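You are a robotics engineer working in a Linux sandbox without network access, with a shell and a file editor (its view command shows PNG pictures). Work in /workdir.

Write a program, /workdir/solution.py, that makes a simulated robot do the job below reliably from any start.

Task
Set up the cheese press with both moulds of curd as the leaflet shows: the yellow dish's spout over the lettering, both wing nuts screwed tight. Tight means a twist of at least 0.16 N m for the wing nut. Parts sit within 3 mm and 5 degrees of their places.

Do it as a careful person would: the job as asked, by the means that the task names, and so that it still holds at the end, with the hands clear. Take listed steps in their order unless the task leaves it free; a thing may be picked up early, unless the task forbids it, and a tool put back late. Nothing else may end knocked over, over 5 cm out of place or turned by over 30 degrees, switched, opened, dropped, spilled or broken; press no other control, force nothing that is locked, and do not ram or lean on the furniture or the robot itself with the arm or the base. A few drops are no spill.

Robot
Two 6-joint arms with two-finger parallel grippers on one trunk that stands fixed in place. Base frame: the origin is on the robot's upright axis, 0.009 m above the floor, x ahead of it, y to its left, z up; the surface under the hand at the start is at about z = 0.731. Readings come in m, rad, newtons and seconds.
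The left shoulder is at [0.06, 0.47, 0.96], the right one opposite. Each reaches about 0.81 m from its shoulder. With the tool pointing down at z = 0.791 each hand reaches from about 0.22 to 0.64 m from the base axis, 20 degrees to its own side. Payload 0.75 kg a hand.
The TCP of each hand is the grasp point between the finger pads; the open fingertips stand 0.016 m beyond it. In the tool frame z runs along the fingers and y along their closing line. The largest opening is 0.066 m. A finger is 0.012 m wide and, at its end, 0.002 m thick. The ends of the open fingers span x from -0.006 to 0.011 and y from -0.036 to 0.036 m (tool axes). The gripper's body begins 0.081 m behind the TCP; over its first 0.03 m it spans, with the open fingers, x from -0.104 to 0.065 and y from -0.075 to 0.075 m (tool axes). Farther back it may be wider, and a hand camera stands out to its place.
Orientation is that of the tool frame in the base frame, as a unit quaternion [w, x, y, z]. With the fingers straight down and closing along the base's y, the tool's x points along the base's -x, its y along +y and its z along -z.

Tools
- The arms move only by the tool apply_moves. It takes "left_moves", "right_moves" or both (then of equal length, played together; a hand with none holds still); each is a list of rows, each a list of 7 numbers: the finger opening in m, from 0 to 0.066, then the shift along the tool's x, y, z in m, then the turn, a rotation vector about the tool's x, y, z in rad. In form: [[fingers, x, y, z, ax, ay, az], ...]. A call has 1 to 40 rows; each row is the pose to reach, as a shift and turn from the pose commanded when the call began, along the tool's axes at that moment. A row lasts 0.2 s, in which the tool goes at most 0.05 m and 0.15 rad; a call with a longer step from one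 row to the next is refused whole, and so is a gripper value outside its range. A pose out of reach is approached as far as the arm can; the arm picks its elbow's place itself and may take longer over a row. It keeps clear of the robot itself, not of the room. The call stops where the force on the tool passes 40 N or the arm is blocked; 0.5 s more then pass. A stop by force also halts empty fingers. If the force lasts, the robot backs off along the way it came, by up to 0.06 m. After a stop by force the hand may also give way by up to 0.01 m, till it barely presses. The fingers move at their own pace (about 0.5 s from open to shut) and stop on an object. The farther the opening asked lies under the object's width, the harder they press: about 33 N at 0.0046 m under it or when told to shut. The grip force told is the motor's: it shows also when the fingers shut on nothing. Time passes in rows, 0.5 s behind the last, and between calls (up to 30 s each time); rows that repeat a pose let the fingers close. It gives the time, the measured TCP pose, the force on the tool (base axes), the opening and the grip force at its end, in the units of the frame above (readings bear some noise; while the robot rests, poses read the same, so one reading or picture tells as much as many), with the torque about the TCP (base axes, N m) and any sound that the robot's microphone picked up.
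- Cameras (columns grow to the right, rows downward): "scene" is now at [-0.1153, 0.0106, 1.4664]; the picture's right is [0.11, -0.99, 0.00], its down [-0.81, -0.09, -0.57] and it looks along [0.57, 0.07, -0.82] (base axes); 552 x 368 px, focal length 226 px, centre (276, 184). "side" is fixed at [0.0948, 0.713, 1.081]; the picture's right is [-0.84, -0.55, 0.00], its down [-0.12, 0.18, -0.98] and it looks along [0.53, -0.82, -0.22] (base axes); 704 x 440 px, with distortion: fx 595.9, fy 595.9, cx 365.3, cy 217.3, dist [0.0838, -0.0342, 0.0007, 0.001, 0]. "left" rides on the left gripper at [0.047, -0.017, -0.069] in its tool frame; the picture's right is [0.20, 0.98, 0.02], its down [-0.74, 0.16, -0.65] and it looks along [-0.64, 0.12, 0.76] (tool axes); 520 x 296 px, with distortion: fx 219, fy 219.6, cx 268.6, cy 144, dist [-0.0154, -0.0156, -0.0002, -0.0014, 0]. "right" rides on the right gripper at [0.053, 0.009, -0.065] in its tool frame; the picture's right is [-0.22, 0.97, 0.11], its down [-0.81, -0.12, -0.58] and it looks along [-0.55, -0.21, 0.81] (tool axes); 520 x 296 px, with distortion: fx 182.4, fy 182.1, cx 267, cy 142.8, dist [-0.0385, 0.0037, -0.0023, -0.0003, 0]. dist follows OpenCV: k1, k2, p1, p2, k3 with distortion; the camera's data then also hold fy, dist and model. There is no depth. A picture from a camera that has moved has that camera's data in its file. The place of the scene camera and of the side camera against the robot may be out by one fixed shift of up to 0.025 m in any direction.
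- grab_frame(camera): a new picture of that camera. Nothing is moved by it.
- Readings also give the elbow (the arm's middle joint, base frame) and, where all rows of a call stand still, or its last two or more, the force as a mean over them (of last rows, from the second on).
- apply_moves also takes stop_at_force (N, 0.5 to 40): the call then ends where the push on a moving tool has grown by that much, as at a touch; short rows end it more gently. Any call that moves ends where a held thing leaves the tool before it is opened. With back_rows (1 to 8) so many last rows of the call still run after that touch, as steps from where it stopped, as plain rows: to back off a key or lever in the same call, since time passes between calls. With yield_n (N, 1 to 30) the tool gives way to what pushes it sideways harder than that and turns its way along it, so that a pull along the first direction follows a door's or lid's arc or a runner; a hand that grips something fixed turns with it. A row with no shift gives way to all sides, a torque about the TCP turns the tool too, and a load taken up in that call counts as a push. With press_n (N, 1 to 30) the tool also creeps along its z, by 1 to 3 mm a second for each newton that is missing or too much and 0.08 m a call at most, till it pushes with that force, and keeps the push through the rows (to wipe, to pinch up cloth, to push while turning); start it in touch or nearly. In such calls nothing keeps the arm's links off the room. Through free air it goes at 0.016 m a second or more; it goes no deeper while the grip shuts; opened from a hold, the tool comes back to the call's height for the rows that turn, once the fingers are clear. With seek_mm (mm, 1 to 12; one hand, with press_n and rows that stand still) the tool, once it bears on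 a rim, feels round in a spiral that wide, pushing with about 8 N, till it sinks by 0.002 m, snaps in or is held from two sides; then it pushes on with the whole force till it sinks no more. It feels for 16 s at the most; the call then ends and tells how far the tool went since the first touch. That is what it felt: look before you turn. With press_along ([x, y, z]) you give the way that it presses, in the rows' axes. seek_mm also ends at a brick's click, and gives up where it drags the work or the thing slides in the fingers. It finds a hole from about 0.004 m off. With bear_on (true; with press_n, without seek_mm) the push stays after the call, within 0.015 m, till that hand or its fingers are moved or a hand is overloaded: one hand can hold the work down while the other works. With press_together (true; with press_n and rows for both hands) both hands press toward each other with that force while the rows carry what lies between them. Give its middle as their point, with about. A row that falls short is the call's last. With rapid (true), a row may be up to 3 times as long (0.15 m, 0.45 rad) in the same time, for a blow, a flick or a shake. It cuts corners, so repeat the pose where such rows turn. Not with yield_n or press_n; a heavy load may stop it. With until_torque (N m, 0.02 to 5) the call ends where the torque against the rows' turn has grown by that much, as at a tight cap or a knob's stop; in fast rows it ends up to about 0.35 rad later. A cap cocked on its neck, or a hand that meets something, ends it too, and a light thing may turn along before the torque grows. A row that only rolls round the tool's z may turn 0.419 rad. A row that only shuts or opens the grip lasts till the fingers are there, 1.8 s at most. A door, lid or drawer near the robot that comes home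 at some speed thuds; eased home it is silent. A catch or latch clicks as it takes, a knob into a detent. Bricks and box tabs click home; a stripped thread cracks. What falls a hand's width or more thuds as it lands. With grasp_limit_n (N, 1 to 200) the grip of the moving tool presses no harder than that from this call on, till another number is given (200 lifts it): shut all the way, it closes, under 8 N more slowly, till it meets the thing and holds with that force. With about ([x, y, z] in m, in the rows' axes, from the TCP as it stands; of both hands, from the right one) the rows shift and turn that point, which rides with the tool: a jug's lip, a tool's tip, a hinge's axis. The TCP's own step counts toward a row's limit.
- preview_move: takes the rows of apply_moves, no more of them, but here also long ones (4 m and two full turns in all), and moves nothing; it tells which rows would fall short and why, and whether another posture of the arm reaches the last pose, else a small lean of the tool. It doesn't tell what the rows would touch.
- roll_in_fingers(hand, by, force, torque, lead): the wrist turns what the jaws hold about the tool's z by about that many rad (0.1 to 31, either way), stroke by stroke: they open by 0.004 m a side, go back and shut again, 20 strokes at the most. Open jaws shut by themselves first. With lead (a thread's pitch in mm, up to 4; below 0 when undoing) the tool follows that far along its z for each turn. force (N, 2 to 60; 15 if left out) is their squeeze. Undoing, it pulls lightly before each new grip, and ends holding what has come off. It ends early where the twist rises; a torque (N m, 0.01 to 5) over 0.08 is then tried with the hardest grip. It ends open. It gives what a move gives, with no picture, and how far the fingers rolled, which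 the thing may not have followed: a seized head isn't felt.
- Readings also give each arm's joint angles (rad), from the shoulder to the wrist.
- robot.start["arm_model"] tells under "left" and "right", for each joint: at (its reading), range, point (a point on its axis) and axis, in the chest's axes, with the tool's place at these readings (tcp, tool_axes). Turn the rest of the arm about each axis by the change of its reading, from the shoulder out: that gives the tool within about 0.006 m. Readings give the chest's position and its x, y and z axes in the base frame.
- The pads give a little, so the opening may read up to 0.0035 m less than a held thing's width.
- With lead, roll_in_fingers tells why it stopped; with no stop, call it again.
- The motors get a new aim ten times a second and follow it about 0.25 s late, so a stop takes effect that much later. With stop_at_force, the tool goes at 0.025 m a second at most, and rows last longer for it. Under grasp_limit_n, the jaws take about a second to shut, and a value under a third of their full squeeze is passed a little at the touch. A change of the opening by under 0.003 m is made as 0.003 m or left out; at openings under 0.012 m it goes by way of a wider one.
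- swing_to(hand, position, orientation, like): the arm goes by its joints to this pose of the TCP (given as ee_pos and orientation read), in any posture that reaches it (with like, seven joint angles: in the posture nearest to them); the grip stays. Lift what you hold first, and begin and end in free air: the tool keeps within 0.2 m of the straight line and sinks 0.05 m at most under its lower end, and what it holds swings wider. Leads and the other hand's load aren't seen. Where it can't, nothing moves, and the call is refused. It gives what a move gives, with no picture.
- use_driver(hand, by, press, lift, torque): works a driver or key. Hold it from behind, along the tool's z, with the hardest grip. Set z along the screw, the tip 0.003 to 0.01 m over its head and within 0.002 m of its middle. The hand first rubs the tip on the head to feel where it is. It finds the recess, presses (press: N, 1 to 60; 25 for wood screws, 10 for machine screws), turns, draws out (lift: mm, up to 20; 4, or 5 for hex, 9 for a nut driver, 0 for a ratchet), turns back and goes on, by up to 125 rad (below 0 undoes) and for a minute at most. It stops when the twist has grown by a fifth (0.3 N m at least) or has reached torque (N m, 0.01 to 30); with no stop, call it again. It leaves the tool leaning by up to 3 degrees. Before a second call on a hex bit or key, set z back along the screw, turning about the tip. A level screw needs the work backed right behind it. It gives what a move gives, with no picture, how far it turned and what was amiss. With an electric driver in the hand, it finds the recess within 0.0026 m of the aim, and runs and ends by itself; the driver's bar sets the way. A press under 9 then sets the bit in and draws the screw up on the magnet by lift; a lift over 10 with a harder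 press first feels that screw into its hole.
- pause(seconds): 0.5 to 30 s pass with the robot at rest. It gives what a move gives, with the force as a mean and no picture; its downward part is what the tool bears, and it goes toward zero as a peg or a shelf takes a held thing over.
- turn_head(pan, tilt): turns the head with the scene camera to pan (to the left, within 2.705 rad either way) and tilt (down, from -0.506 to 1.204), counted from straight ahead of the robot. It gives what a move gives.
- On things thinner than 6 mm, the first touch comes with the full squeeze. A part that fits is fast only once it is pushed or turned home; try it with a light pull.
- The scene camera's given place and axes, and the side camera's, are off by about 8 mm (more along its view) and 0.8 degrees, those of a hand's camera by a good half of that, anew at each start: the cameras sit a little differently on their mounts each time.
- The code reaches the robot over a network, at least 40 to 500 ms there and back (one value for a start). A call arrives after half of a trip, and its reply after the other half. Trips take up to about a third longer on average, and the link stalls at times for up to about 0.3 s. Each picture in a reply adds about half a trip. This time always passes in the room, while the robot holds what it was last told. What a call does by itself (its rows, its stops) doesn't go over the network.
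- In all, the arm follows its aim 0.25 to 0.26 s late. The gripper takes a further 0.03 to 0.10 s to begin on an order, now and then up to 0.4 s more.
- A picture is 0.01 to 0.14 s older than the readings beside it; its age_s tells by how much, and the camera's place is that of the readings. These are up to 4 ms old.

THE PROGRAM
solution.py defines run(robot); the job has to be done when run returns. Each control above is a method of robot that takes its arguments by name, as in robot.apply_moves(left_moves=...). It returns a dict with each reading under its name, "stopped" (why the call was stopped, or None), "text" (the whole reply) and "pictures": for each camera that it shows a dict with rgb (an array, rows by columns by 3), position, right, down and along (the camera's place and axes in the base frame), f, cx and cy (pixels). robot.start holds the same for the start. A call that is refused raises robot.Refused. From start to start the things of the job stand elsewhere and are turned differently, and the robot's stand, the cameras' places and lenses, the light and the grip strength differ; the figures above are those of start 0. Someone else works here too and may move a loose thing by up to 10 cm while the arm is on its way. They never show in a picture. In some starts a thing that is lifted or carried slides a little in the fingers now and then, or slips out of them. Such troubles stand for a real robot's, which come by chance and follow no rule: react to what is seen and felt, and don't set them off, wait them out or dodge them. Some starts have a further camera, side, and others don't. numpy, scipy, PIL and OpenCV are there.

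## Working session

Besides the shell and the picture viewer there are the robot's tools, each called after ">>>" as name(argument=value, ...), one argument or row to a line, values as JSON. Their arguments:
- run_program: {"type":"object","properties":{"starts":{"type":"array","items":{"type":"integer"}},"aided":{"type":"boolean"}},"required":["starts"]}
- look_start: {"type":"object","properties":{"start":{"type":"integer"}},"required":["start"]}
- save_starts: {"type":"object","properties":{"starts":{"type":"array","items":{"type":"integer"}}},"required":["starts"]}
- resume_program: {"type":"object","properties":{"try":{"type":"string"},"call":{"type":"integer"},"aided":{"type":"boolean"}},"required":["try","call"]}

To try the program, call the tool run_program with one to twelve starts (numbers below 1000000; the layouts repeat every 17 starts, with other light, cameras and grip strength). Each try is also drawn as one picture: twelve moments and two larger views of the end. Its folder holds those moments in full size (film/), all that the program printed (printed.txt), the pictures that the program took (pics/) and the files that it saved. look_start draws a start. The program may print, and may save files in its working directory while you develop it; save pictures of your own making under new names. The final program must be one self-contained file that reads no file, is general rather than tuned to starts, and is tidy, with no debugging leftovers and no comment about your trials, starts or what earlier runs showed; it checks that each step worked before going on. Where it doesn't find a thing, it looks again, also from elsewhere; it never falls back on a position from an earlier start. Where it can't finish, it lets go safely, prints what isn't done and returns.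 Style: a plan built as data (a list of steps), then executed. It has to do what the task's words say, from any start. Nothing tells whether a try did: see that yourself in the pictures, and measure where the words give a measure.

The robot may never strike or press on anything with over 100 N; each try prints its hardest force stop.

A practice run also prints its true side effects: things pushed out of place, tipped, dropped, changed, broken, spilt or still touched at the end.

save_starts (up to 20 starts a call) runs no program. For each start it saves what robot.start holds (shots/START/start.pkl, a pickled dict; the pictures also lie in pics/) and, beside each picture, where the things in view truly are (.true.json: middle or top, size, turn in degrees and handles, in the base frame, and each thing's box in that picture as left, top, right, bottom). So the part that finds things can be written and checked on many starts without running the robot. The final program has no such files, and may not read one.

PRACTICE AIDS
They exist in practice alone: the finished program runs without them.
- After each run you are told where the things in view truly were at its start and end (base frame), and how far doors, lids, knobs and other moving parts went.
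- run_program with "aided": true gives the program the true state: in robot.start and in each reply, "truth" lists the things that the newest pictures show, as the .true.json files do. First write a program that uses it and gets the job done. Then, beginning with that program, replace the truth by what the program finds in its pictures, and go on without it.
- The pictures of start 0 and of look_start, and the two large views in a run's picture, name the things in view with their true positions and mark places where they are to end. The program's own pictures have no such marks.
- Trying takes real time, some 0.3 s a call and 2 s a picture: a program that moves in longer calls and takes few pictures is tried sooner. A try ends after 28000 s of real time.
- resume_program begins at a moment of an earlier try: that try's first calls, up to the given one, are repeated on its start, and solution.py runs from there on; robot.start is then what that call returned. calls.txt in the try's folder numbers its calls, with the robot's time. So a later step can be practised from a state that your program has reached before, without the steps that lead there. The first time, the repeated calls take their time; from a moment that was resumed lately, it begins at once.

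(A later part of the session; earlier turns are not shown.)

```bash
cd /workdir; cat src/40_arm.py src/45_planning.py
```

```text
# ----------------------------------------------------------------------- arms

class Machine:
    """The robot, with its newest readings."""

    def __init__(self, robot):
        self.robot, self.readings = robot, dict(robot.start)
        self.pictures = {}    # those taken since the last move

    def call(self, control, **arguments):
        try:
            reply = getattr(self.robot, control)(**arguments)
        except self.robot.Refused as refusal:
            raise Setback(f"{control} was refused: {refusal}") from refusal
        self.readings.update(reply)
        self.pictures = {**self.pictures, **reply["pictures"]} if control == "grab_frame" else {}
        return reply

    def picture(self, camera):
        if camera not in self.pictures:
            self.call("grab_frame", camera=camera)
        return self.pictures[camera]


class Arm:
    """Moves one soft arm to true poses, leading each joint by its friction and sag."""

    FRICTION = np.array([2, 13, 8, 3, 4, 4]) * 1e-3
    SAG = np.array([0, 41, 21, 30, 30, 0]) * 1e-3
    load = hold = None    # the part in the fingers, and its pose in the tool's axes

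    def __init__(self, machine, side):
        self.machine, self.side, self.linkage = machine, side, Linkage(side)
        self.command = self.stance().reading
        self.opening = OPEN
        self.friction, self.trim = self.FRICTION, np.zeros(6)

    def read(self, name):
        return np.array(self.machine.readings[f"{self.side}_{name}"])

    def stance(self):
        R = Rotation.from_quat(np.roll(self.read("orientation"), -1)).as_matrix()
        return Stance(self.linkage, np.delete(self.read("joint angles"), 2) * self.linkage.signs,
                      pose(R, self.read("ee_pos")), float(self.read("grip_width")))

    @property
    def T(self):
        return self.stance().T

    @property
    def q(self):
        stance = self.stance()
        exact = self.linkage.solve(stance.T)
        return exact if np.abs(exact - stance.q).max() < 0.05 else stance.q

    def balls(self):
        stance = self.stance()
        return np.r_[stance.balls(), carried(stance.T, hand_balls(stance.width)[::5])]

    def joints(self, T):
        q = self.linkage.solve(T)
        if np.min(leeway(q)) < 0:
            raise Setback(f"out of the {self.side} arm's reach")
        return q

    def led(self, q, sense):
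        """The pose to command for joints that are to arrive from these directions."""
        axes, points, tool = self.linkage.chain(q)
        lever = (np.cross((points[3] + tool[:3, 3]) / 2 - points, UP) * axes).sum(1)
        aim = q + sense * self.friction + lever * self.SAG + self.trim
        return self.linkage.read_pose(aim)

    def play(self, commands, **options):
        for first in range(0, len(commands), 40):
            batch = commands[first:first + 40]
            rows = [[float(self.opening), *twist(np.eye(4), inv(self.command) @ T).tolist()]
                    for T in batch]
            reply = self.machine.call("apply_moves", **{f"{self.side}_moves": rows}, **options)
            self.command = batch[-1]
            if self.load:
                self.load.T = self.T @ self.hold
            if reply["stopped"]:
                self.command = self.stance().reading
                raise Stopped(f"the {self.side} arm was stopped: {reply['stopped']}")

    def follow(self, path, free=True, **options):
        """Pass through joint readings, one a row. In free air the miss trims later leads."""
        commands, sense = [self.command], 0
        for before, q in zip([self.q, *path], path):
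            sense = np.clip(sense + (q - before) / 1.2e-3, -1, 1)
            commands += line(commands[-1], self.led(q, sense), 0.048, 0.145)
        self.play(commands[1:] + commands[-1:], **options)
        if free:
            miss = 0.25 * (path[-1] - self.q)
            self.trim = np.clip(self.trim + miss, -0.02, 0.02)
            self.friction = np.clip(self.friction + miss * sense, 0, 2 * self.FRICTION)

    def glide(self, end, step=0.015, free=True):
        """Go to a pose along a straight line."""
        self.follow(self.joints(np.array(line(self.T, end, step, min(0.11, 12 * step)))), free)

    def travel(self, route):
        """Go from each of these joint readings to the next by the joints' straight way."""
        path = []
        for start, end in zip(route, route[1:]):
            tools = [self.linkage.read_pose(q) for q in np.linspace(start, end, 11)]
            steps = np.array([twist(*pair) for pair in zip(tools, tools[1:])])
            rows = 10 * max(norm(steps[:, :3]).max() / 0.028, norm(steps[:, 3:]).max() / 0.11)
            path += list(np.linspace(start, end, int(np.ceil(rows)) + 1)[1:])
        self.follow(path or route[-1:])

    def reach(self, T, tolerance=1.5 * MM):
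        for step in (0.008, 0.004, 0.004):
            self.glide(T, step)
            if norm(twist(self.T, T)[:3]) < tolerance:
                break

    def rise(self, height):
        """Go straight up, as far toward this height as the arm reaches."""
        path = self.linkage.solve(np.array(line(self.T, shifted(self.T, height * UP), 0.007, 1)))
        usable = np.logical_and.accumulate(leeway(path) > -0.05)
        if usable.any():
            self.follow(path[usable])

    def feel_down(self, end, step, sway=0.0):
        """Sink straight onto a pose while the wrist sways the tool about, to find a way in."""
        over = shifted(end, (self.T[2, 3] - end[2, 3]) * UP)
        path = self.joints(np.array(line(over, end, step, 1)))
        rows = np.arange(len(path))[::-1, None]
        path[:, 3:] += sway / HAND * np.sin(rows * (1.15, 0.8, 0.5)) * np.minimum(rows / 4, 1)
        self.follow(path, free=False)

    def swing(self, q):
        """Go by the robot's own path, which also makes its commanded pose known."""
        T = self.led(q, np.sign(q - self.q))
        self.machine.call("swing_to", hand=self.side, position=T[:3, 3].tolist(),
                          orientation=np.roll(Rotation.from_matrix(T[:3, :3]).as_quat(), 1).tolist(),
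                          like=np.insert(q * self.linkage.signs, 2, 0).tolist())
        self.command = T

    def grip(self, opening, **options):
        self.opening = np.clip(opening, 0, OPEN)
        self.play([self.led(self.q, 0)] * 2, **options)
        return self.stance().width


# ------------------------------------------------------------------- planning

# Where the pads may pinch each kind: x, y, z, turn of the tool, width, and a cost.
PINCHES = {
    "dish": [(x, y, z, turn + flip, 3, cost) for flip in (0, 180) for x, y, z, turn, cost in [
        (0, 40.6, 14, 0, 0), (-83, 0, 16, 90, 2.5), (83, 0, 16, 90, 2.5),
        *product((-30, 30), (-40.6, 40.6), [15], [0], [1])]],
    "mould": [(0, 0, 53, 0, 58, 0)],
    "follower": [(0, 0, 33, 0, 25, 0)],
    "beam": [(x, 0, 9, 0, 32, abs(x) / 12) for x in (0, -20, 20, -40, 40, -80, 80, -116, 116)],
    "nut": [(0, 0, 4, 0, 19, 0), (0, 0, 15, 90, 50, 3)],
}
SYMMETRIES = {kind: np.array([pose(rz(angle * DEG)) for angle in range(0, 360, step)])
              for kind, step in dict(dish=360, mould=10, follower=10, beam=180, nut=180).items()}
LEVERS = np.array([0.65, 0.65, 0.45, 0.22, 0.25, 0.1])    # farthest travel per radian of each joint
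ABOVE_FINGERS = 14 * DEG    # how far over its middle a hand's picture is free of the fingers
HOVER = 0.04
NEVER = 1e3


@dataclass(eq=False)
class Grasp:
    """A way to hold a part: the tool's pose in the part's axes."""

    T: np.ndarray
    width: float
    cost: float = 0.0

    @property
    def opening(self):
        return min(OPEN, self.width + 0.013)


def grasps(part):
    """Ways to hold a part; unless it has toppled, only those with which it can stand."""
    found = []
    cants = (0, -10, 10, -16, 16, -21, 21) if part.kind == "beam" else (0,)
    most = 157.5 if part.toppled else 67.5
    for (*point, turn, width, cost), lean, cant in product(
            PINCHES[part.kind], np.arange(-most, most + 1, 7.5), cants):
        R = rz(turn * DEG) @ rx(cant * DEG) @ ry(lean * DEG) @ FINGERS_DOWN
        grasp = Grasp(pose(R, np.array(point) * MM * part.gauge.scale - R @ PAD),
                      width * MM * part.gauge.scale, cost + (cant / 12) ** 2)
        hand = carried(grasp.T, hand_balls(grasp.opening))
        rise = max(0, 0.5 * MM - (hand[:, 2] - hand[:, 3]).min())
        if rise < 6 * MM:
            grasp.T = shifted(grasp.T, rise * UP)
        elif not part.toppled:
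            continue
        body = carried(part.T @ grasp.T, GRIPPER_BALLS)
        if (part.distance(body[:, :3]) - body[:, 3]).min() > 2 * MM:
            found.append(grasp)
    return found


def cramp(q):
    """A cost that grows as joint readings near their limits."""
    room = leeway(q)
    cost = (np.maximum(0.4 - room, 0) / 0.2) ** 2 + (np.maximum(0.12 - room, 0) / 0.03) ** 2
    return np.where(room > 0.03, cost, NEVER)


@dataclass
class Transfer:
    """One arm takes a part with the tool at a pose, maybe only to set it down on the way."""

    arm: Arm
    grasp: Grasp
    tool: np.ndarray
    cost: float
    stopover: np.ndarray = None


class Planner:
    """Chooses grasps, resting places, viewpoints and routes that the arms can manage."""

    def __init__(self, scene, arms):
        self.scene, self.arms = scene, arms
        self.tried = []    # transfers that have not got the present step done

    def other(self, arm):
        return self.arms[arm is self.arms[0]]

    def strain(self, arm, tools, rise):
        """How awkward tool poses are for an arm, which must also reach a little above them."""
        raised = tools + pose(None, rise * UP) - np.eye(4)
        lean = np.arccos(np.clip(-tools[..., 2, 2], -1, 1))
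        low = (tools[..., 2, :3] @ GRIPPER_BALLS[:, :3].T - GRIPPER_BALLS[:, 3]).min(-1)
        return ((lean / 0.7) ** 2 + NEVER * (tools[..., 2, 3] + low < self.scene.table)
                + np.maximum(cramp(arm.linkage.solve(tools)), cramp(arm.linkage.solve(raised))))

    def crowding(self, arm, tool, grasp, part, rise):
        """A cost that grows as the open hand, on its way down, comes near other things."""
        hand = carried(tool, hand_balls(grasp.opening))
        balls = np.r_[hand, hand + (0, 0, rise / 2, 0), hand + (0, 0, rise, 0),
                      link_balls(arm.linkage, arm.linkage.solve(tool))]
        gap = self.scene.gaps(balls, part, 0.014).min()
        graze = max(2 * MM - gap, -MM - self.scene.heights(hand).min())
        return ((0.014 - gap) / 0.007) ** 2 + 10 * (graze > 0) if graze < 4 * MM else NEVER

    def hold(self, arm, grasp, part, poses, rise=HOVER):
        """The easiest way to have a grasp on the part at one of these poses: cost and tool."""
        tools = (np.array(poses)[:, None] @ SYMMETRIES[part.kind] @ grasp.T).reshape(-1, 4, 4)
        strains = self.strain(arm, tools, rise)
        best = NEVER, None
        for index in np.argsort(strains):
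            if strains[index] >= best[0]:
                break
            cost = strains[index] + self.crowding(arm, tools[index], grasp, part, rise)
            if cost < best[0]:
                best = cost, tools[index]
        return best

    def dislike(self, arm, grasp):
        return grasp.cost + 0.8 * sum(
            move.arm is arm and (np.abs(twist(move.grasp.T, grasp.T)) < spread(0.015, 0.2)).all()
            for move in self.tried)

    def holds(self, ways, part, poses, rise=HOVER):
        found = {way: self.hold(*way, part, poses, rise) for way in ways}
        return {way: (self.dislike(*way) + cost, tool) for way, (cost, tool) in found.items()
                if cost < NEVER}

    def transfer(self, part, goals, rise):
        """The next move of a part: to one of its goals, or to a place for a better grasp."""
        ways = list(product(self.arms, grasps(part)))
        picks, places = self.holds(ways, part, [part.T]), self.holds(ways, part, goals, rise)
        options = [Transfer(*way, tool, cost + places[way][0])
                   for way, (cost, tool) in picks.items() if way in places]
        if picks and places and min((option.cost for option in options), default=NEVER) > 7:
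            options += self.relays(part, picks, places)
        if not options:
            raise Setback(f"no arm can get at the {part.kind}")
        self.tried.append(min(options, key=lambda option: option.cost))
        return self.tried[-1]

    def resting_places(self, part):
        """Free, level places in front of the robot where the part can stand, or lie if toppled."""
        scene, places = self.scene, []
        rests = [pose(rz(angle * DEG)) for angle in range(0, 360 // len(SYMMETRIES[part.kind]), 20)]
        if part.toppled:
            turn, height, _ = TOPPLED[part.kind][0]
            rests += [pose(rz(angle * DEG) @ rx(turn * DEG), UP * height * MM * scene.gauge.scale)
                      for angle in range(0, 360, 30)]
        front = scene.board.spot(0, -BOARD[1], 0)[0] - 0.13
        for x, y, rest in product(np.arange(max(front, 0.29), 0.63, 0.025),
                                  np.arange(-0.4, 0.41, 0.04), rests):
            shadow = part.posed(shifted(rest, (x, y, 0))).world(part.shape.points[::3])
            floor = scene.floor(shadow)
            if np.ptp(floor) < 3 * MM and shadow[:, 0].min() > PLATFORM[0] + 0.04:
                if scene.gaps(np.c_[shadow[:, :2], floor + 0.015, 0 * floor], part).min() > 0.02:
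                    places.append(shifted(rest, (x, y, floor.max())))
        return np.array(places).reshape(-1, 4, 4)

    def relays(self, part, picks, places):
        spots = self.resting_places(part)
        variants = spots[:, None] @ SYMMETRIES[part.kind]

        def ranked(holds):
            ways = sorted(holds, key=lambda way: holds[way][0])[:40]
            return ways, np.array([
                holds[arm, grasp][0] + self.strain(arm, variants @ grasp.T, HOVER).min(1)
                for arm, grasp in ways])

        def easiest(holds, ways, costs, spot):
            tried = [(way, *self.hold(*way, part, [spot]))
                     for way in (ways[index] for index in np.argsort(costs)[:4])]
            return min(((way[1].cost + holds[way][0] + cost, way) for way, cost, _ in tried),
                       key=lambda entry: entry[0])

        (takers, taking), (setters, setting) = ranked(picks), ranked(places)
        for index in np.argsort(taking.min(0) + setting.min(0))[:25]:
            first, way = easiest(picks, takers, taking[:, index], spots[index])
            second, _ = easiest(places, setters, setting[:, index], spots[index])
            if first + second < NEVER:
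                yield Transfer(*way, picks[way][1], first + second + 5, spots[index])

    def clearance(self, arm):
        """A function that tells how far the arm and its load stay from all else."""
        hand, other = hand_balls(max(arm.opening, arm.stance().width)), self.other(arm).balls()
        if arm.load:
            rim = apply(arm.hold, arm.load.shape.points[::2] * self.scene.gauge.scale)
            hand = np.r_[hand, np.insert(rim, 3, 0, axis=1)]

        def gap(q):
            balls = np.r_[carried(arm.linkage.true_pose(q), hand), link_balls(arm.linkage, q)]
            apart = cdist(balls[:, :3], other[:, :3]) - balls[:, 3:] - other[:, 3]
            return min(self.scene.gaps(balls, arm.load).min(), self.scene.heights(balls).min(),
                       apart.min() - 0.02)

        return gap

    def route(self, arm, goal):
        """Joint readings to pass through on a short and clear way to the goal."""
        gap, start, risks = self.clearance(arm), arm.q, {}
        least = min(0.009, gap(start), gap(goal)) - 3 * MM

        def detours(q):
            T = arm.linkage.true_pose(q)
            outward = rz(arm.linkage.bearing(T[:3, 3]))[:, 0]
            found = np.r_[
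                arm.linkage.solve(np.array([
                    shifted(T, up * UP - back * outward)
                    for up, back in product((0.05, 0.1, 0.16, 0.23), (0, 0.07, 0.16))])),
                q - np.outer((0.2, 0.4), (0, 1, 0, 0, 0, 0))]
            return [q, *found[leeway(found) > 0.03]]

        def length(path):
            return norm(np.diff(path, axis=0) * LEVERS).sum()

        def risk(*leg):
            key = np.array(leg).tobytes()
            if key not in risks:
                risks[key] = 0
                samples = np.linspace(*leg, int(length(leg) / 0.015) + 1)
                for q in np.r_[samples[4::5], samples]:
                    room = gap(q)
                    if room < least:
                        risks[key] = NEVER
                        break
                    risks[key] += 0.3 * max(0, 1 - room / 0.03) ** 2
            return risks[key]

        best, chosen = NEVER, None
        for path in sorted(([start, *vias, goal] for vias in product(detours(start), detours(goal))),
                           key=length):
            cost = length(path)
            for index in (0, 2, 1):
                cost += risk(*path[index:index + 2]) if cost < best else 0
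            if cost < best:
                best, chosen = cost, path
        if chosen is None:
            raise Setback(f"no clear way for the {arm.side} arm")
        return chosen

    def viewpoint(self, arm, target, distances, cost):
        """Joint readings for a look at a point; cost tells how poor a pose of the camera is."""
        cameras = np.array([
            pose(rz(azimuth * DEG) @ rx(-(90 + dip) * DEG) @ rz(roll * DEG), target)
            @ pose(rx(-ABOVE_FINGERS), -distance * UP) for azimuth, dip, roll, distance
            in product(range(0, 360, 20), (22, 38, 55), (-70, -35, 0, 35, 70), distances)])
        q, gap = arm.linkage.solve(cameras @ inv(arm.linkage.mount)), self.clearance(arm)
        efforts = 0.3 * cramp(q) + 0.5 * norm((q - arm.q) * LEVERS)
        found = {}
        for index in np.argsort(efforts + 20 * norm(cameras[:, :3, 3] - target)):
            if len(found) < 90 and leeway(q[index]) > 0.1 and gap(q[index]) > 0.022:
                found[index] = efforts[index] + cost(cameras[index])
        if not found:
            raise Setback(f"the {arm.side} arm finds no place to look from")
        return q[min(found, key=found.get)]
```

```bash
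cd /workdir; cat src/50_eyes.py src/60_handling.py
```

```text
# -------------------------------------------------------------------- looking

# Poses of the right hand about its shoulder, mirrored for the left one:
# distance, bearing, height, and the tool's lean, roll and lean aside.
PARK = (0.32, -25, 1.03, 0, 0, 0)
SURVEY = [(0.42, -5, 0.99, 0, 5, 0), (0.55, 3, 0.98, 10, 70, 0), (0.60, 24, 1.0, 25, 145, 0),
          (0.50, 42, 1.0, 10, 60, -20), (0.34, 25, 0.99, 15, -25, 0), (0.53, 45, 1.0, 0, -45, 0),
          (0.62, 43, 1.0, 30, -135, 0), (0.48, -3, 1.0, 0, -155, 0), (0.48, 15, 0.99, 0, -80, 20)]


def station(arm, distance, bearing, height, lean, roll, aside):
    mirror = -SIDES[arm.side] * DEG
    point = arm.linkage.shoulder * [1, 1, 0] + rz(mirror * bearing) @ (distance, 0, height)
    return arm.joints(arm.linkage.reaching(point, lean * DEG, mirror * roll, mirror * aside))


def put_back(poses):
    for body, T in poses.items():
        body.T = T


class Eyes:
    """Takes pictures and keeps the scene up to date."""

    def __init__(self, machine, arms):
        self.machine, self.arms = machine, arms
        self.scene = self.head = None    # head is the survey's picture from the head
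        self.blanks = {}    # per arm a view with nothing hidden but its own fingers

    def hide_arms(self, view, own=None, arms=None):
        for arm in arms or self.arms:
            stance = arm.stance()
            for slab in finger_slabs(stance.width):
                view.hide_hull(apply(stance.T, slab))
            if arm is not own:
                view.hide_balls(stance.balls())
        return view

    def overview(self):
        view = View(self.machine.picture("scene"))
        if self.head is not None:
            view.T = self.head.T
        return self.hide_arms(view)

    def view(self, arm):
        view = HandView(self.machine.picture(arm.side), arm.stance())
        view.T = view.expected()
        return self.hide_arms(view, arm)

    def tour(self, arm):
        views = []
        for stop in SURVEY:
            arm.swing(station(arm, *stop))
            self.machine.call("pause", seconds=0.5)
            views.append(HandView(self.machine.picture(arm.side), arm.stance()))
        arm.swing(station(arm, *PARK))
        arm.linkage.mount = camera_mount(views)
        for view in views:
            view.T = view.expected()
            for slab in finger_slabs(view.stance.width):
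                view.hide_hull(apply(view.stance.T, slab))
        self.blanks[arm] = views[0]
        return views

    def survey(self, pan):
        """Find the press and its parts, and calibrate the cameras and arms against them."""
        for arm in self.arms:
            arm.linkage.errors = np.zeros(Linkage.size)
            arm.follow(arm.q + np.linspace(0, 1, 5)[1:, None] * [0, -0.22, 0.1, 0, 0.1, 0])
        for arm in self.arms:
            arm.swing(station(arm, *PARK))
        self.machine.call("turn_head", pan=pan, tilt=0.82)
        overview = self.overview()
        scene = Scene(*find_press(overview))
        views = []
        for arm in self.arms:
            views += self.tour(arm)
            scene.align(views[-len(SURVEY):])
        scene.calibrate(overview, views, COARSE)
        if likeness(views, [scene.base]) < 0.4:
            raise Setback("cannot find the base of the press")
        scene.find_leaflet([overview])
        for kind in KINDS:
            scene.parts += filter(None, [scene.search(kind, [overview, *views], scene.area())])
        scene.calibrate(overview, views, FINE)
        self.scene, self.head = scene, overview
        return [overview, *views]

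    def locate(self, arm, part, slack, guesses=()):
        """Fit one part to a hand's picture, if need be from other poses; tell the likeness."""
        view, others = self.view(arm), [other for other in self.scene.parts if other is not part]
        jolts = [rz(angle * DEG)[:, 0] * 5 * MM for angle in range(0, 360, 60)]
        best = -1
        for T in [part.T, *guesses, *(shifted(part.T, jolt) for jolt in jolts)]:
            for blurs in (MEDIUM, COARSE) if best < CLEAR else ():
                guess = part.posed(T)
                adjust([view], [guess], [anchor(guess, slack)], blurs, others)
                score = likeness([view], [guess], others)
                if score > best + 0.03:
                    best, part.T = score, guess.T
        return best

    def inspect(self, arms, part):
        """Fit a part and the press to the hands' pictures, as the first hand places them."""
        scene, views = self.scene, [self.view(arm) for arm in arms]
        ties = [anchor(view, spread(1.5 * MM, 0.3 * DEG)) for view in views[1:]]
        before = {body: body.T for body in [*views, *scene.parts]}
        best, fitted = 0.3, None
        for blurs in (MEDIUM, (16, 12, *COARSE)):
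            score = scene.fit_press(views, blurs, [part], ties) if best < 0.6 else 0
            if score > best + 0.03:
                best, fitted = score, {body: body.T for body in before}
            put_back(before)
        if fitted is None:
            raise Setback("the press is no longer where it was")
        put_back(fitted)
        if arms[0].load is part:
            arms[0].hold = inv(arms[0].T) @ part.T
        return likeness(views, [part], scene.parts)

    def doubt(self, arm, helper, part, guide):
        """A function that tells how ill the helper's camera places a part against its guide."""
        prior = np.diag(spread(3 * MM, 0.01) ** -2)
        lever = (part.shape.foot ** 2).sum(1).mean()
        weights = np.r_[1, 1, 0.7, 0, 0, lever * (part.kind in KEYED)]

        def information(view):
            own, other = (view.information(thing, self.scene.parts, part.at) + prior
                          for thing in (part, guide))
            return own @ np.linalg.solve(own + other, other)

        def cost(camera):
            view = self.hide_arms(self.blanks[helper].moved(camera), arms=[arm])
            return 2 * np.log(weights @ np.diag(np.linalg.inv(known + information(view))))

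        known = information(self.view(arm))
        return cost
# ------------------------------------------------------------------- handling

# Where each kind belongs, in millimetres of the kind that guides it: distance from the middle,
# height at rest, height at which the guide begins, and the heights under which all of its foot
# is seen when it has entered and when it rests.
SEATS = {
    "dish": ("base", 0, DECK, RAIL_TOP, 39, 37.8),
    "mould": ("dish", RING_X, DISH_FLOOR, RING_TOP, 8.3, 8),
    "follower": ("mould", 0, CURD_TOP, MOULD_TOP, 67, 58),
    "beam": ("base", 0, DECK + DISH_FLOOR + CURD_TOP + FOLLOWER_TOP, STUD_TOP, 172, 144.5),
    "nut": ("base", STUD_X, STUD_TOP - 5, STUD_TOP, 172.6, 172.6),
}


class Seat:
    """One place on the press; side is -1 on the left, 1 on the right and 0 in the middle."""

    def __init__(self, scene, kind, side):
        guide, x, self.rest, self.entry, self.entered, self.rested = SEATS[kind]
        self.guide = scene.seated.get((guide, side)) or scene.seated[guide, 0]
        self.kind, self.x = kind, side * x
        self.rise = max(HOVER, (self.entry - self.rest + 20) * MM)

    def point(self, height):
        return self.guide.spot(self.x, 0, height)

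    def goals(self):
        turns = np.arange(0, 180, 15) * DEG if self.kind == "nut" else [0]
        return [pose(righted(self.guide.T) @ rz(turn), self.point(self.rest)) for turn in turns]

    def turn(self, part):
        """How far the part has yet to turn about the upright."""
        period = KEYED.get(self.kind)
        return wrap(heading(self.guide.T) - heading(part.T), period) if period else 0.0

    def pose(self, part, height):
        return pose(rz(self.turn(part)) @ righted(part.T), self.point(height))

    def miss(self, part):
        return norm((part.at - self.point(self.rest))[:2]) + 0.1 * abs(self.turn(part))

    def height(self, part):
        return self.guide.local(part.world(part.shape.foot))[:, 2].max() / MM

    def holds(self, part):
        play = self.rested - self.rest + 2.5
        return self.rest - 6 < self.height(part) < self.rested and self.miss(part) < play * MM

    def settle(self, part):
        """Take the height and level of a seated part from its seat."""
        relative = inv(self.guide.T) @ part.T
        place = np.array([self.x, 0, self.rest]) * MM * part.gauge.scale
        place[:2] += np.clip(relative[:2, 3] - place[:2], -1.2 * MM, 1.2 * MM)
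        part.T = self.guide.T @ pose(righted(relative), place)


class Hands:
    """Takes parts up and puts them in their seats."""

    def __init__(self, eyes):
        self.eyes, self.scene, self.arms = eyes, eyes.scene, eyes.arms
        self.planner = Planner(self.scene, self.arms)

    def go(self, arm, q):
        if np.abs(arm.q - q).max() > 0.03:
            arm.travel(self.planner.route(arm, q))

    def park(self, arm):
        self.go(arm, station(arm, *PARK))

    def park_both(self):
        with suppress(Setback):
            self.park(self.arms[1])
        for arm in self.arms:
            self.park(arm)

    def look_at(self, arm, target, distances, cost):
        arm.opening = OPEN
        self.go(arm, self.planner.viewpoint(arm, target, distances, cost))
        return self.eyes.view(arm)

    def observe(self, arm, part, seat):
        """Bring the other hand's camera to where this one works; give the arms that see it."""
        helper, target = self.planner.other(arm), seat.point(seat.entry + 8)
        if part.kind == "beam":
            target = max((seat.guide.spot(x, 0, seat.entry) for x in (-STUD_X, STUD_X)),
                         key=lambda stud: stud @ arm.T[:3, 0])
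        with suppress(Setback):
            self.look_at(helper, target, (0.13, 0.17, 0.22, 0.3),
                         self.eyes.doubt(arm, helper, part, seat.guide))
            return [arm, helper]
        return [arm]

    def pick(self, part, move):
        arm, relative = move.arm, inv(part.T) @ move.tool
        self.park(self.planner.other(arm))
        arm.opening = move.grasp.opening
        self.go(arm, arm.joints(shifted(move.tool, HOVER * UP)))
        for height in (0.55 * HOVER, 0):
            before = part.T
            if self.eyes.locate(arm, part, RESTING) < 0.4:
                part.T = before
                self.scene.lose(part)
                raise Setback(f"the {part.kind} is no longer where it was")
            if norm(part.at - before[:3, 3]) > 0.01:
                raise Setback(f"the {part.kind} has shifted")
            arm.reach(shifted(part.T @ relative, height * UP))
        width = arm.grip(0)
        if width < MM or not -7 * MM < width - move.grasp.width < 9 * MM:
            raise Setback(f"the fingers missed the {part.kind}")
        arm.load, arm.hold = part, inv(arm.T) @ part.T
        arm.rise(HOVER)
        self.check_hold(arm)

    def check_hold(self, arm):
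        """See how the load sits in the fingers, where it may have slid or swung."""
        part, tool = arm.load, arm.T
        guesses = [shifted(turned(part.T, rot(tool[:3, 1] * angle * DEG), apply(tool, PAD)),
                           -slide * MM * UP)
                   for angle, slide in ((0, 5), (10, 0), (-10, 0), (0, 10), (22, 3), (-22, 3))]
        if self.eyes.locate(arm, part, GRIPPED, guesses) < 0.3:
            part.T = tool @ arm.hold
            raise Setback(f"cannot see the {part.kind} in the fingers")
        arm.hold = inv(tool) @ part.T

    def watch(self, watchers):
        """Place the first arm's load against the press."""
        arm, part = watchers[0], watchers[0].load
        if self.eyes.inspect(watchers, part) < 0.5:
            self.check_hold(arm)
            self.eyes.inspect(watchers, part)

    def carry(self, arm, goals, rise):
        """Bring the load over the easiest of these poses, and give that pose."""
        grasp = Grasp(inv(arm.hold), arm.stance().width)
        _, tool = self.planner.hold(arm, grasp, arm.load, goals, rise)
        if tool is None:
            raise Setback(f"the {arm.load.kind} sits too awkwardly in the fingers")
        goal = tool @ arm.hold
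        self.go(arm, arm.joints(shifted(tool, rise * UP)))
        self.check_hold(arm)
        return goal

    def release(self, arm, rise):
        arm.load = None
        arm.grip(arm.stance().width + 0.014)
        arm.rise(rise)

    def set_down(self, arm, spots):
        spot = self.carry(arm, spots, HOVER)
        arm.feel_down(shifted(spot, -2 * MM * UP) @ inv(arm.hold), 3 * MM)
        self.release(arm, HOVER)

    def enter(self, watchers, seat, sway):
        """Line the load up over its seat and ease it in; tell whether it has entered."""
        arm, part = watchers[0], watchers[0].load
        for _ in range(3):
            arm.reach(seat.pose(part, seat.entry + 5) @ inv(arm.hold), 2 * MM)
            self.watch(watchers)
            if seat.miss(part) < 2.5 * MM:
                break
        arm.feel_down(seat.pose(part, seat.entry - 8) @ inv(arm.hold), 0.5 * MM, sway)
        self.watch(watchers)
        return seat.height(part) < seat.entered

    def insert(self, arm, seat):
        part = arm.load
        self.carry(arm, seat.goals(), seat.rise)
        arm.glide(seat.pose(part, seat.entry + 14) @ inv(arm.hold), 0.005)
        watchers = self.observe(arm, part, seat)
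        for sway in np.array([1, 1.5, 2.2] * 2) * MM:
            self.watch(watchers)
            if self.enter(watchers, seat, sway):
                break
            arm.glide(shifted(arm.T, 0.012 * UP), 0.004)
        else:
            raise Setback(f"the {part.kind} does not go in")
        if seat.entry - seat.rest > 8:
            arm.feel_down(seat.pose(part, seat.rest - 3) @ inv(arm.hold), 1.5 * MM, 0.5 * MM)
        self.release(arm, HOVER)
        self.check_seat(watchers, part, seat)

    def check_seat(self, watchers, part, seat):
        """Accept a part that is seen in its seat, or that looks no worse when placed there."""
        seen, found = self.eyes.inspect(watchers, part), part.T
        if seen < 0.35 or not seat.holds(part):
            part.T = seat.pose(part, seat.rest)
            if self.eyes.inspect(watchers, part) < max(seen - 0.01, 0.35) or not seat.holds(part):
                part.T = found
                raise Setback(f"the {part.kind} does not sit right")
        seat.settle(part)

    def fit(self, kind, side):
        """Move a loose part of this kind to its seat, by way of a resting place if need be."""
        scene, seat = self.scene, Seat(self.scene, kind, side)
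        if not scene.loose(kind):
            raise Setback(f"cannot find a {kind}")
        part = max(scene.loose(kind), key=lambda part: (
            seat.miss(part) < 0.04, side * scene.base.local(part.at)[0]))
        for _ in range(4):
            move = self.planner.transfer(part, seat.goals(), seat.rise)
            self.pick(part, move)
            if move.stopover is None:
                self.insert(move.arm, seat)
                scene.seated[kind, side] = part
                self.planner.tried.clear()
                return
            self.set_down(move.arm, [move.stopover])
        raise Setback(f"found no good grasp on the {kind}")

    def set_aside(self, arm):
        arm.rise(HOVER)
        with suppress(Setback):
            self.park(self.planner.other(arm))
        self.set_down(arm, self.planner.resting_places(arm.load))

    def lower(self, arm):
        """Let the load down onto whatever is under it."""
        gap, tool = self.planner.clearance(arm), arm.T
        with suppress(Setback):
            while gap(arm.joints(shifted(tool, -3 * MM * UP))) > 0:
                tool = shifted(tool, -3 * MM * UP)
        with suppress(Setback):
            arm.glide(tool, 0.004, free=False)
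        self.release(arm, HOVER)

    def recover(self):
        """Leave both hands empty and in free air after a setback."""
        for arm in self.arms:
            for put_away in (self.set_aside, self.set_aside, self.lower):
                with suppress(Setback):
                    if arm.load and arm.grip(0) < MM:
                        self.scene.lose(arm.load)
                        arm.load = None
                    if arm.load:
                        put_away(arm)
            with suppress(Setback):
                if arm.opening == 0:
                    self.release(arm, HOVER)
                elif self.planner.clearance(arm)(arm.q) < 0.01:
                    arm.rise(HOVER)
```

```bash
cd /workdir; cat src/62_searching.py src/65_screwing.py src/70_job.py; cat exp/harness.py exp/full.py exp/noscrew.py exp/tr.sh exp/ed.py
```

```text
# ------------------------------------------------------------------ searching

class Searcher:
    """Notices what has moved or is missing, and looks for it from new places."""

    def __init__(self, hands):
        self.hands, self.eyes, self.scene = hands, hands.eyes, hands.scene
        self.lookouts = []    # where the cameras have looked from so far

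    def glimpses(self, target, count):
        """Pictures of a place on the table from directions that have not been used yet."""
        hands, views = self.hands, []
        target = np.r_[target[:2], self.scene.board.at[2]]
        arm = hands.arms[int(target[1] < 0)]

        def sameness(camera):
            return 5 * camera[2, 2] + sum(3 * np.exp(-(norm(camera[:3, 3] - lookout) / 0.15) ** 2)
                                          for lookout in self.lookouts[-12:])

        for _ in range(count):
            with suppress(Setback):
                hands.park(hands.planner.other(arm))
                views.append(hands.look_at(arm, target, (0.26, 0.32, 0.4), sameness))
                self.lookouts.append(views[-1].at)
        return views

    def read_lettering(self, views):
        """Take the base to face away if its near face, seen closely, bears no lettering."""
        base = self.scene.base
        if not self.scene.lettering(views) > 0.2:
            close = self.hands.look_at(
                self.hands.arms[int(base.at[1] < 0)], base.spot(0, -64, 15), (0.17, 0.22, 0.3),
                lambda camera: -20 * camera[:3, 2] @ base.T[:3, 1])
            if self.scene.lettering([close]) < 0.08:
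                base.T = base.T @ pose(rz(np.pi))

    def has_changed(self, overview, part):
        """Whether the head, which saw the part well at the survey, no longer sees it there."""
        earlier, blockers = self.eyes.head.moved(overview.T), self.scene.parts
        earlier.clear &= overview.clear
        then = likeness([earlier], [part], blockers)
        return then > 0.35 and likeness([overview], [part], blockers) < 0.45 * then

    def find_press(self, overview):
        """Follow the press if the head sees it clearly better at another place."""
        scene, base = self.scene, self.scene.base
        before = {part: part.T for part in scene.parts}
        turns = [Part("base", pose(rz(heading(base.T) + angle * DEG)), scene.gauge)
                 for angle in range(-40, 41, 2)]
        sweep = Sweep([overview], around(base.at, 0.14), level(scene.board.at[2]), 4 * MM)
        best, found = likeness([overview], scene.seated.values(), scene.parts) + 0.2, before
        for guess in [base, *sweep.best(turns, 5)]:
            scene.move_press(guess.T)
            score = scene.fit_press([overview], FINE)
            if score > best:
                best, found = score, {part: part.T for part in scene.parts}
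            put_back(before)
        if found is not before:
            put_back(found)
            scene.fit_press(self.glimpses(base.at, 2), COARSE)

    def add_likeliest(self, kind, views, area):
        """Search for a part, upright or toppled; in doubt it is upright."""
        scene = self.scene
        found = filter(None, [scene.search(kind, views, area, rests) for rests in (RESTS, TOPPLED)])
        scene.parts += sorted(
            found, key=lambda part: likeness(views, [part], scene.parts) - 0.03 * tilt(part.T))[-1:]

    def take_stock(self, thorough):
        """Bring the scene up to date; if thorough, the arms get out of the picture first."""
        scene = self.scene
        if thorough:
            self.hands.park_both()
        views = [self.eyes.overview()]
        if thorough:
            self.find_press(views[0])
        for part in scene.loose():
            if self.has_changed(views[0], part):
                scene.lose(part)
        for kind in scene.missing():
            if kind in scene.last_seen:
                views += self.glimpses(scene.last_seen[kind], 3)
                self.add_likeliest(kind, views, around(scene.last_seen[kind], 0.17))
        if scene.missing() and (thorough or not self.lookouts):
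            for y, x in product((0.42, 0.15, -0.15, -0.42), (0.4, 0.62)):
                views += self.glimpses(np.array([x, y + scene.board.at[1] / 2]), 2)
            for kind in scene.missing():
                self.add_likeliest(kind, views, scene.area() + (-0.08, 0.08))
# ------------------------------------------------------------------- screwing

PITCH = 1.25 * MM
TIGHT = 0.2    # rise of the twist, in N m, at which a stroke ends
SPARE = 15 * DEG    # by how much the arc that the tool needs exceeds one stroke
# Places of the pads at a nut: millimetres out from the stud and up from the nut's foot.
WING_TIPS, ONE_WING, OVER_WINGS = np.array([(0, 16), (17, 15), (0, 36)])


def at_nut(nut, lean, angle, pinch):
    R = rz(angle) @ ry(lean) @ FINGERS_DOWN
    return pose(R, nut.at + rz(angle) @ (np.copysign(pinch[0], lean), 0, pinch[1]) * MM - R @ PAD)


class Spanner:
    """One arm that turns one nut about its stud, stroke by stroke, with a fixed lean.

    An upright tool makes half turns, holding the wings' tips. One that has to lean to
    reach the stud makes quarter turns, and pinches one wing on every other stroke.
    """

    def __init__(self, hands, nut):
        self.hands, self.eyes, self.scene, self.nut = hands, hands.eyes, hands.scene, nut
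        cost, self.arm, self.lean, self.stroke, low = min(self.options(), key=lambda way: way[0])
        if cost >= NEVER:
            raise Setback("no arm can turn the nut")
        self.end, self.high = low + SPARE / 2, low + self.stroke + SPARE
        self.angle = self.home = None

    def options(self):
        angles = np.arange(0, 360, 5) * DEG
        for arm, lean in product(self.hands.arms, np.arange(-55, 56, 5) * DEG):
            beyond = rz(arm.linkage.bearing(self.nut.at))[:, 0] * 8 * MM - 8 * MM * UP
            tools = np.array([shifted(at_nut(self.nut, lean, angle, WING_TIPS), beyond)
                              for angle in angles])
            costs = self.hands.planner.strain(arm, tools, 0.03)
            for index in np.flatnonzero(costs < NEVER):
                balls = np.r_[carried(tools[index], GRIPPER_BALLS),
                              link_balls(arm.linkage, arm.linkage.solve(tools[index]))]
                costs[index] += NEVER * (self.scene.gaps(balls).min() < 0.008)
            for stroke, toil in ((np.pi, 0), (np.pi / 2, 4)):
                count = round((stroke + SPARE) / angles[1]) + 1
                worst = np.max([np.roll(costs, -index) for index in range(count)], 0)
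                yield worst.min() + toil, arm, lean, stroke, angles[worst.argmin()]

    def tool(self, angle, pinch):
        return at_nut(self.nut, self.lean, angle, pinch)

    def next_grip(self):
        """The angle and pinch from which the wings allow the longest stroke."""
        across = heading(self.nut.T) + np.pi / 2
        angle = self.high - (self.high - across) % self.stroke
        return angle, WING_TIPS if abs(wrap(angle - across, np.pi)) < 0.1 else ONE_WING

    def hover(self):
        """Rise and turn back to where the next stroke begins."""
        angle, _ = self.next_grip()
        tools = line(self.arm.T, self.tool(self.angle, OVER_WINGS), 0.01, 0.1)
        tools += [self.tool(between, OVER_WINGS) for between in
                  np.linspace(self.angle, angle, int(abs(angle - self.angle) / 0.13) + 2)[1:]]
        self.arm.follow(self.arm.joints(np.array(tools)))
        self.angle = angle

    def look(self):
        """Find the nut and its wings; tell how far it stands over the beam."""
        nut, scene = self.nut, self.scene
        nut.T = before = pose(righted(nut.T), nut.at)
        guesses = [nut.T @ pose(rz(angle * DEG)) for angle in range(30, 180, 30)]
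        seen, found = self.eyes.locate(self.arm, nut, ON_STUD, guesses), nut.T
        if seen < 0.4:
            nut.T = before
            if self.eyes.inspect([self.arm], nut) < 0.2:
                scene.lose(nut)
            raise Setback("lost sight of the nut")
        scene.move_press(shifted(scene.base.T, twist(before, found)[:3] * (1, 1, 0)))
        nut.T = found
        self.eyes.inspect([self.arm], nut)
        return scene.seated["beam", 0].local(nut.at)[2] - BEAM_TOP * MM

    def approach(self):
        self.hands.park(self.hands.planner.other(self.arm))
        self.arm.opening, (self.angle, _) = OPEN, self.next_grip()
        self.hands.go(self.arm, self.arm.joints(self.tool(self.angle, OVER_WINGS)))
        self.look()
        self.home = self.nut.at

    def take(self):
        """Grip the wings; tell whether the fingers have met them."""
        angle, pinch = self.next_grip()
        if abs(angle - self.angle) > SPARE:
            self.hover()
        self.angle = angle
        self.arm.reach(self.tool(angle, pinch), 3.5 * MM)
        return self.arm.grip(0) > MM

    def turn(self):
        """Make one stroke, easing the press back to its place; tell if the twist stopped it."""
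        arm, nut, start, by = self.arm, self.nut, self.arm.T, self.angle - self.end
        drift = np.clip(0.7 * (self.home - nut.at), -2.5 * MM, 2.5 * MM)
        drift[2] = -PITCH * by / (2 * np.pi)
        tools = [shifted(turned(start, rz(-share * by), nut.at), share * drift)
                 for share in np.linspace(0, 1, int(by / 0.1) + 2)[1:]]
        try:
            arm.follow(arm.joints(np.array(tools)), free=False, until_torque=TIGHT)
            resisted = False
        except Stopped as stop:
            resisted = "torque" in str(stop)
        by = np.pi / 2 - wrap(heading(arm.T) - heading(start) + np.pi / 2)
        self.angle -= by
        nut.T = nut.T @ pose(rz(-by))
        return resisted

    def tighten(self):
        """Turn the nut till it is down on the beam and has stopped two strokes running."""
        self.approach()
        stops = 0
        for _ in range(50):
            gripped, start = self.take(), self.angle
            resisted = gripped and self.turn()
            stops = resisted + stops * (start - self.angle < 25 * DEG)
            self.arm.grip(OPEN)
            self.hover()
            if self.look() < 4.5 * MM and stops >= 2:
                return
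        raise Setback("the nut does not get tight")
# ------------------------------------------------------------------------ job

ATTEMPTS = 6
LEFT, MIDDLE, RIGHT = -1, 0, 1


@dataclass(frozen=True)
class Step:
    words: str
    action: str
    place: tuple = ()


def build_plan():
    def on_both_sides(words, action, kind):
        return [Step(words.format(name), action, (kind, side))
                for name, side in (("left", LEFT), ("right", RIGHT))]

    return [
        Step("find the press and its parts", "survey"),
        Step("put the dish on the base, spout over the lettering", "seat", ("dish", MIDDLE)),
        *on_both_sides("stand the {} mould in the dish", "seat", "mould"),
        *on_both_sides("put a follower on the {} curd", "seat", "follower"),
        Step("lower the beam over the studs", "seat", ("beam", MIDDLE)),
        *on_both_sides("put a wing nut on the {} stud", "seat", "nut"),
        *on_both_sides("screw the {} wing nut tight", "tighten", "nut"),
        Step("take the hands away", "withdraw"),
    ]


class Job:
    """Executes a plan; an action returns only after it has seen or felt that it worked."""

    def __init__(self, robot):
        machine = Machine(robot)
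        self.eyes = Eyes(machine, [Arm(machine, side) for side in SIDES])
        self.hands = self.searcher = None
        self.done, self.failures = set(), Counter()
        self.setbacks = 0    # since the last step that worked

    def survey(self):
        if self.hands is None:
            views = self.eyes.survey(pan=-0.1 + 0.25 * np.sin(2 * self.setbacks))
            self.hands = Hands(self.eyes)
            self.searcher = Searcher(self.hands)
            self.searcher.read_lettering(views)

    def seat(self, kind, side):
        self.searcher.take_stock(thorough=self.setbacks > 0)
        self.hands.fit(kind, side)

    def tighten(self, kind, side):
        self.searcher.take_stock(thorough=self.setbacks > 0)
        Spanner(self.hands, self.hands.scene.seated[kind, side]).tighten()

    def withdraw(self):
        self.hands.park_both()

    def pending(self, plan):
        return [step for step in plan if step not in self.done
                or step.place and step.place not in self.hands.scene.seated]

    def attempt(self, step):
        try:
            getattr(self, step.action)(*step.place)
        except (Setback, ValueError, cv2.error) as setback:
            print(f"Could not {step.words}: {setback}.")
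            self.failures[step] += 1
            self.setbacks += 1
            if self.hands:
                self.hands.recover()
        else:
            self.done.add(step)
            self.setbacks = 0

    def execute(self, plan):
        while (steps := self.pending(plan)) and self.failures[steps[0]] < ATTEMPTS:
            self.attempt(steps[0])
        if steps and self.hands:
            with suppress(Setback):
                self.withdraw()
        return steps


def run(robot):
    undone = Job(robot).execute(build_plan())
    if undone:
        print("Not done:", "; ".join(step.words for step in undone))
    else:
        print("The press is set up and both wing nuts are tight.")
import pickle,os,time
np.set_printoptions(precision=1,suppress=True,linewidth=200,legacy='1.25')
NAMES={'whey dish':'dish','filled curd mould':'mould','wooden follower':'follower','press beam':'beam','wing nut':'nut','cheese press base':'base','press parts board':'board'}
MID=dict(dish=(0,-14.75,12),mould=(0,0,35),follower=(0,0,25),beam=(0,0,10),nut=(0,0,12),base=(0,0,87),board=(0,0,-2))
class Rec:
    def __init__(s,robot): s.r=robot; s.n=0; s.start=robot.start; s.Refused=robot.Refused; s.truth=robot.start.get('truth'); s.log=open('log.txt','w'); s.tape=open('tape.pkl','wb'); s.keep(s.start)
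    def keep(s,r): pickle.dump((s.n,dict(r,pictures={c:{k:v for k,v in p.items() if k!='rgb'} for c,p in (r.get('pictures') or {}).items()})),s.tape); s.tape.flush()
    def __getattr__(s,name):
        def f(**k):
            s.n+=1; r=getattr(s.r,name)(**k); s.truth=r.get('truth',s.truth); s.keep(r)
            if name!='grab_frame':
                h=k.get('hand') or ('left' if 'left_moves' in k else 'right')
                print(s.n,name,h,{a:(len(b) if 'moves' in a else b) for a,b in k.items() if a not in('hand','like','orientation','position')},*[r.get(a) for a in('clock','stopped',h+'_ee_pos',h+'_force',h+'_moment',h+'_grip_width',h+'_grasp_force')],[l for l in r['text'].split('\n') if not l.startswith(('left','right','chest','head','clock'))],file=s.log,flush=True)
            return r
        return f
class Pick(pickle.Pickler):
    def persistent_id(s,o):
        if isinstance(o,Rec): return 'robot'
        if (isinstance(o,type) or type(o).__name__=='function') and globals().get(o.__name__) is o and o.__module__==Rec.__module__: return o.__name__
        if isinstance(o,Shape): return ('shape',[k for k in SHAPES if SHAPES[k] is o][0])
class Unpick(pickle.Unpickler):
    def persistent_load(s,i): return REC if i=='robot' else SHAPES[i[1]] if isinstance(i,tuple) else globals()[i]
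def dump(o,path):
    with open(path,'wb') as f: Pick(f).dump(o)
def checkpoint(state):
    dump(state,f'state{REC.n}.pkl'); print('checkpoint',REC.n)
def begin(robot):
    """returns the restored state when resuming, else None"""
    global REC; REC=Rec(robot)
    if robot.start.get('clock',1)>0:
        run,n=open('/workdir/tmp/resume.txt').read().split(); REC.n=int(n)
        return Unpick(open(f'/workdir/runs/{run}/state{n}.pkl','rb')).load()
def truth(kind): return [(t['centre'],t['yaw'],t['tilt']) for t in REC.truth or [] if NAMES.get(t['name'])==kind]
def draw(view,parts,z=2,gam=0.8):
    im=cv2.resize((255*(view.image/255)**gam).astype(np.uint8),None,fx=z,fy=z,interpolation=cv2.INTER_CUBIC)
    for p in parts:
        L,uv,t,w=view.outline(p,parts)
        for u,tt in zip(uv,t):
            a=((u+.5)*z-.5)*16; cv2.line(im,tuple((a-tt*10).astype(int).tolist()),tuple((a+tt*10).astype(int).tolist()),(0,255,255),1,cv2.LINE_AA,4)
    return im
def snap(view,parts,name=''): cv2.imwrite(f'v{REC.n:04d}{name}.jpg',draw(view,parts)[...,::-1])
def trace():
    """print and snap what the eyes fit"""
    import builtins; F=open('trace.txt','w'); globals()['note']=print=lambda *a,**k:builtins.print(*a,file=F,flush=True)
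    LAST=[]; old_view=Eyes.view
    def view(s,arm): v=old_view(s,arm); LAST.append(v); return v
    Eyes.view=view
    def tr(p):
        t=truth(p.kind); c=p.spot(*MID[p.kind])
        if not t: return 'no truth'
        t=min(t,key=lambda t:norm(t[0]-c)); b=truth('base'); o=f'err {(c-t[0])*1e3} tilt {tilt(p.T)/DEG:.1f}/{t[2]}'
        return o
    def wrapf(cls,name,after):
        old=getattr(cls,name)
        def f(s,*a,**k):
            r=old(s,*a,**k); after(s,r,*a,**k); return r
        setattr(cls,name,f)
    def loc(s,r,arm,part,*a,**k):
        print(REC.n,'locate',part.kind,round(r,2),tr(part),'w %.1f'%(arm.stance().width*1e3),('pad',part.local(apply(arm.T,PAD))*1e3) if arm.load else '',flush=True); snap(LAST[-1],[part]); LAST.clear()
    def ins(s,r,arms,part,*a,**k):
        b=s.scene.base; print(REC.n,'inspect',part.kind,round(r,2),b.local(part.at)*1e3,'%.1f'%(wrap(heading(part.T)-heading(b.T),np.pi)/DEG),tr(part),'| base',tr(b).split(' tilt')[0],flush=True)
        for i,v in enumerate(LAST[-len(arms):]): snap(v,list({part,*s.scene.seated.values()}),'ab'[i])
        LAST.clear()
    wrapf(Eyes,'locate',loc); wrapf(Eyes,'inspect',ins)
    wrapf(Planner,'transfer',lambda s,t,part,*a:print(REC.n,'== transfer',part.kind,t.arm.side,'pad',apply(t.grasp.T,PAD)*1e3,'lean %.0f cant %.0f cost %.1f'%(180-tilt(t.tool)/DEG,np.arcsin(t.tool[2,1])/DEG,t.cost),'' if t.stopover is None else t.stopover[:3,3]*1e3,flush=True))
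def run(robot):
    J=begin(robot); trace(); J=J or Job(REC); t0=time.time()
    att=Job.attempt
    def attempt(s,step):
        note(REC.n,'#### ',step.words,'clock',s.eyes.machine.readings['clock'],'cpu %.0f real %.0f'%(time.process_time(),time.time()-t0)); att(s,step); dump(s,f'state{REC.n}.pkl')
    Job.attempt=attempt
    rec=Hands.recover
    def recover(s):
        import traceback,sys; e=sys.exc_info()[1]; note(REC.n,'SETBACK',repr(e),[f'{f.name}:{f.lineno}' for f in traceback.extract_tb(e.__traceback__) if f.name!='f'][2:]); rec(s)
    Hands.recover=recover
    turn=Spanner.turn; look=Spanner.look
    def tturn(s):
        a=s.angle; w=s.arm.stance().width*1e3; r=turn(s); note(REC.n,'turn %s lean %.0f w %.1f by %.0f'%(s.arm.side,s.lean/DEG,w,(a-s.angle)/DEG),r); return r
    def tlook(s):
        g=look(s); t=truth('nut'); b=truth('base') or truth('beam')
        if t and b: t=min(t,key=lambda t:norm(t[0]-s.nut.at)); note(REC.n,'gap %.1f'%(g*1e3),t[0],'rel %d'%((t[1]-b[0][1])%180))
        else: note(REC.n,'gap %.1f rel %d'%(g*1e3,(heading(s.nut.T)-heading(s.scene.base.T))/DEG%180))
        return g
    Spanner.turn=tturn; Spanner.look=tlook
    lose=Scene.lose
    Scene.lose=lambda s,p:(note(REC.n,'LOST',p.kind,p.at*1e3),lose(s,p))
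    add=Searcher.add_likeliest
    def tadd(s,kind,views,area):
        n=len(s.scene.parts); add(s,kind,views,area); note(REC.n,'SEARCH',kind,[(p.at*1e3,round(tilt(p.T)/DEG),round(likeness(views,[p],s.scene.parts),2)) for p in s.scene.parts[n:]],truth(kind))
    Searcher.add_likeliest=tadd
    let=Scene.lettering
    def tlet(s,v): r=let(s,v); note(REC.n,'lettering %.2f'%r); return r
    Scene.lettering=tlet
    plan=[p for p in build_plan() if p.action not in os.environ.get('SKIP',SKIP)]
    print('undone',[p.words for p in J.execute(plan)][:1]); note(REC.n,'#### end cpu %.0f real %.0f'%(time.process_time(),time.time()-t0))
SKIP=''
SKIP='tighten'
#!/bin/bash
# tr.sh RUN [from] [to]: compact trace
awk -v a=${2:-0} -v b=${3:-99999} '$1>=a && $1<=b' /workdir/runs/$1/trace.txt | sed "s/  */ /g; s/\[ /[/g; s/inspect //; s/('pad', array(/pad/; s/))//; s/ | base err/ b/" | cut -c1-${W:-120}
def sub(p,*pairs):
    import glob
    p=glob.glob('/workdir/src/'+p+'*')[0] if p[0].isdigit() else p
    s=open(p).read()
    for a,b in zip(pairs[::2],pairs[1::2]):
        if isinstance(a,tuple): i=s.index(a[0]); a=s[i:s.index(a[1],i) if a[1] else None]
        assert a in s,(p,a); s=s.replace(a,b)
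    open(p,'w').write(s)
```

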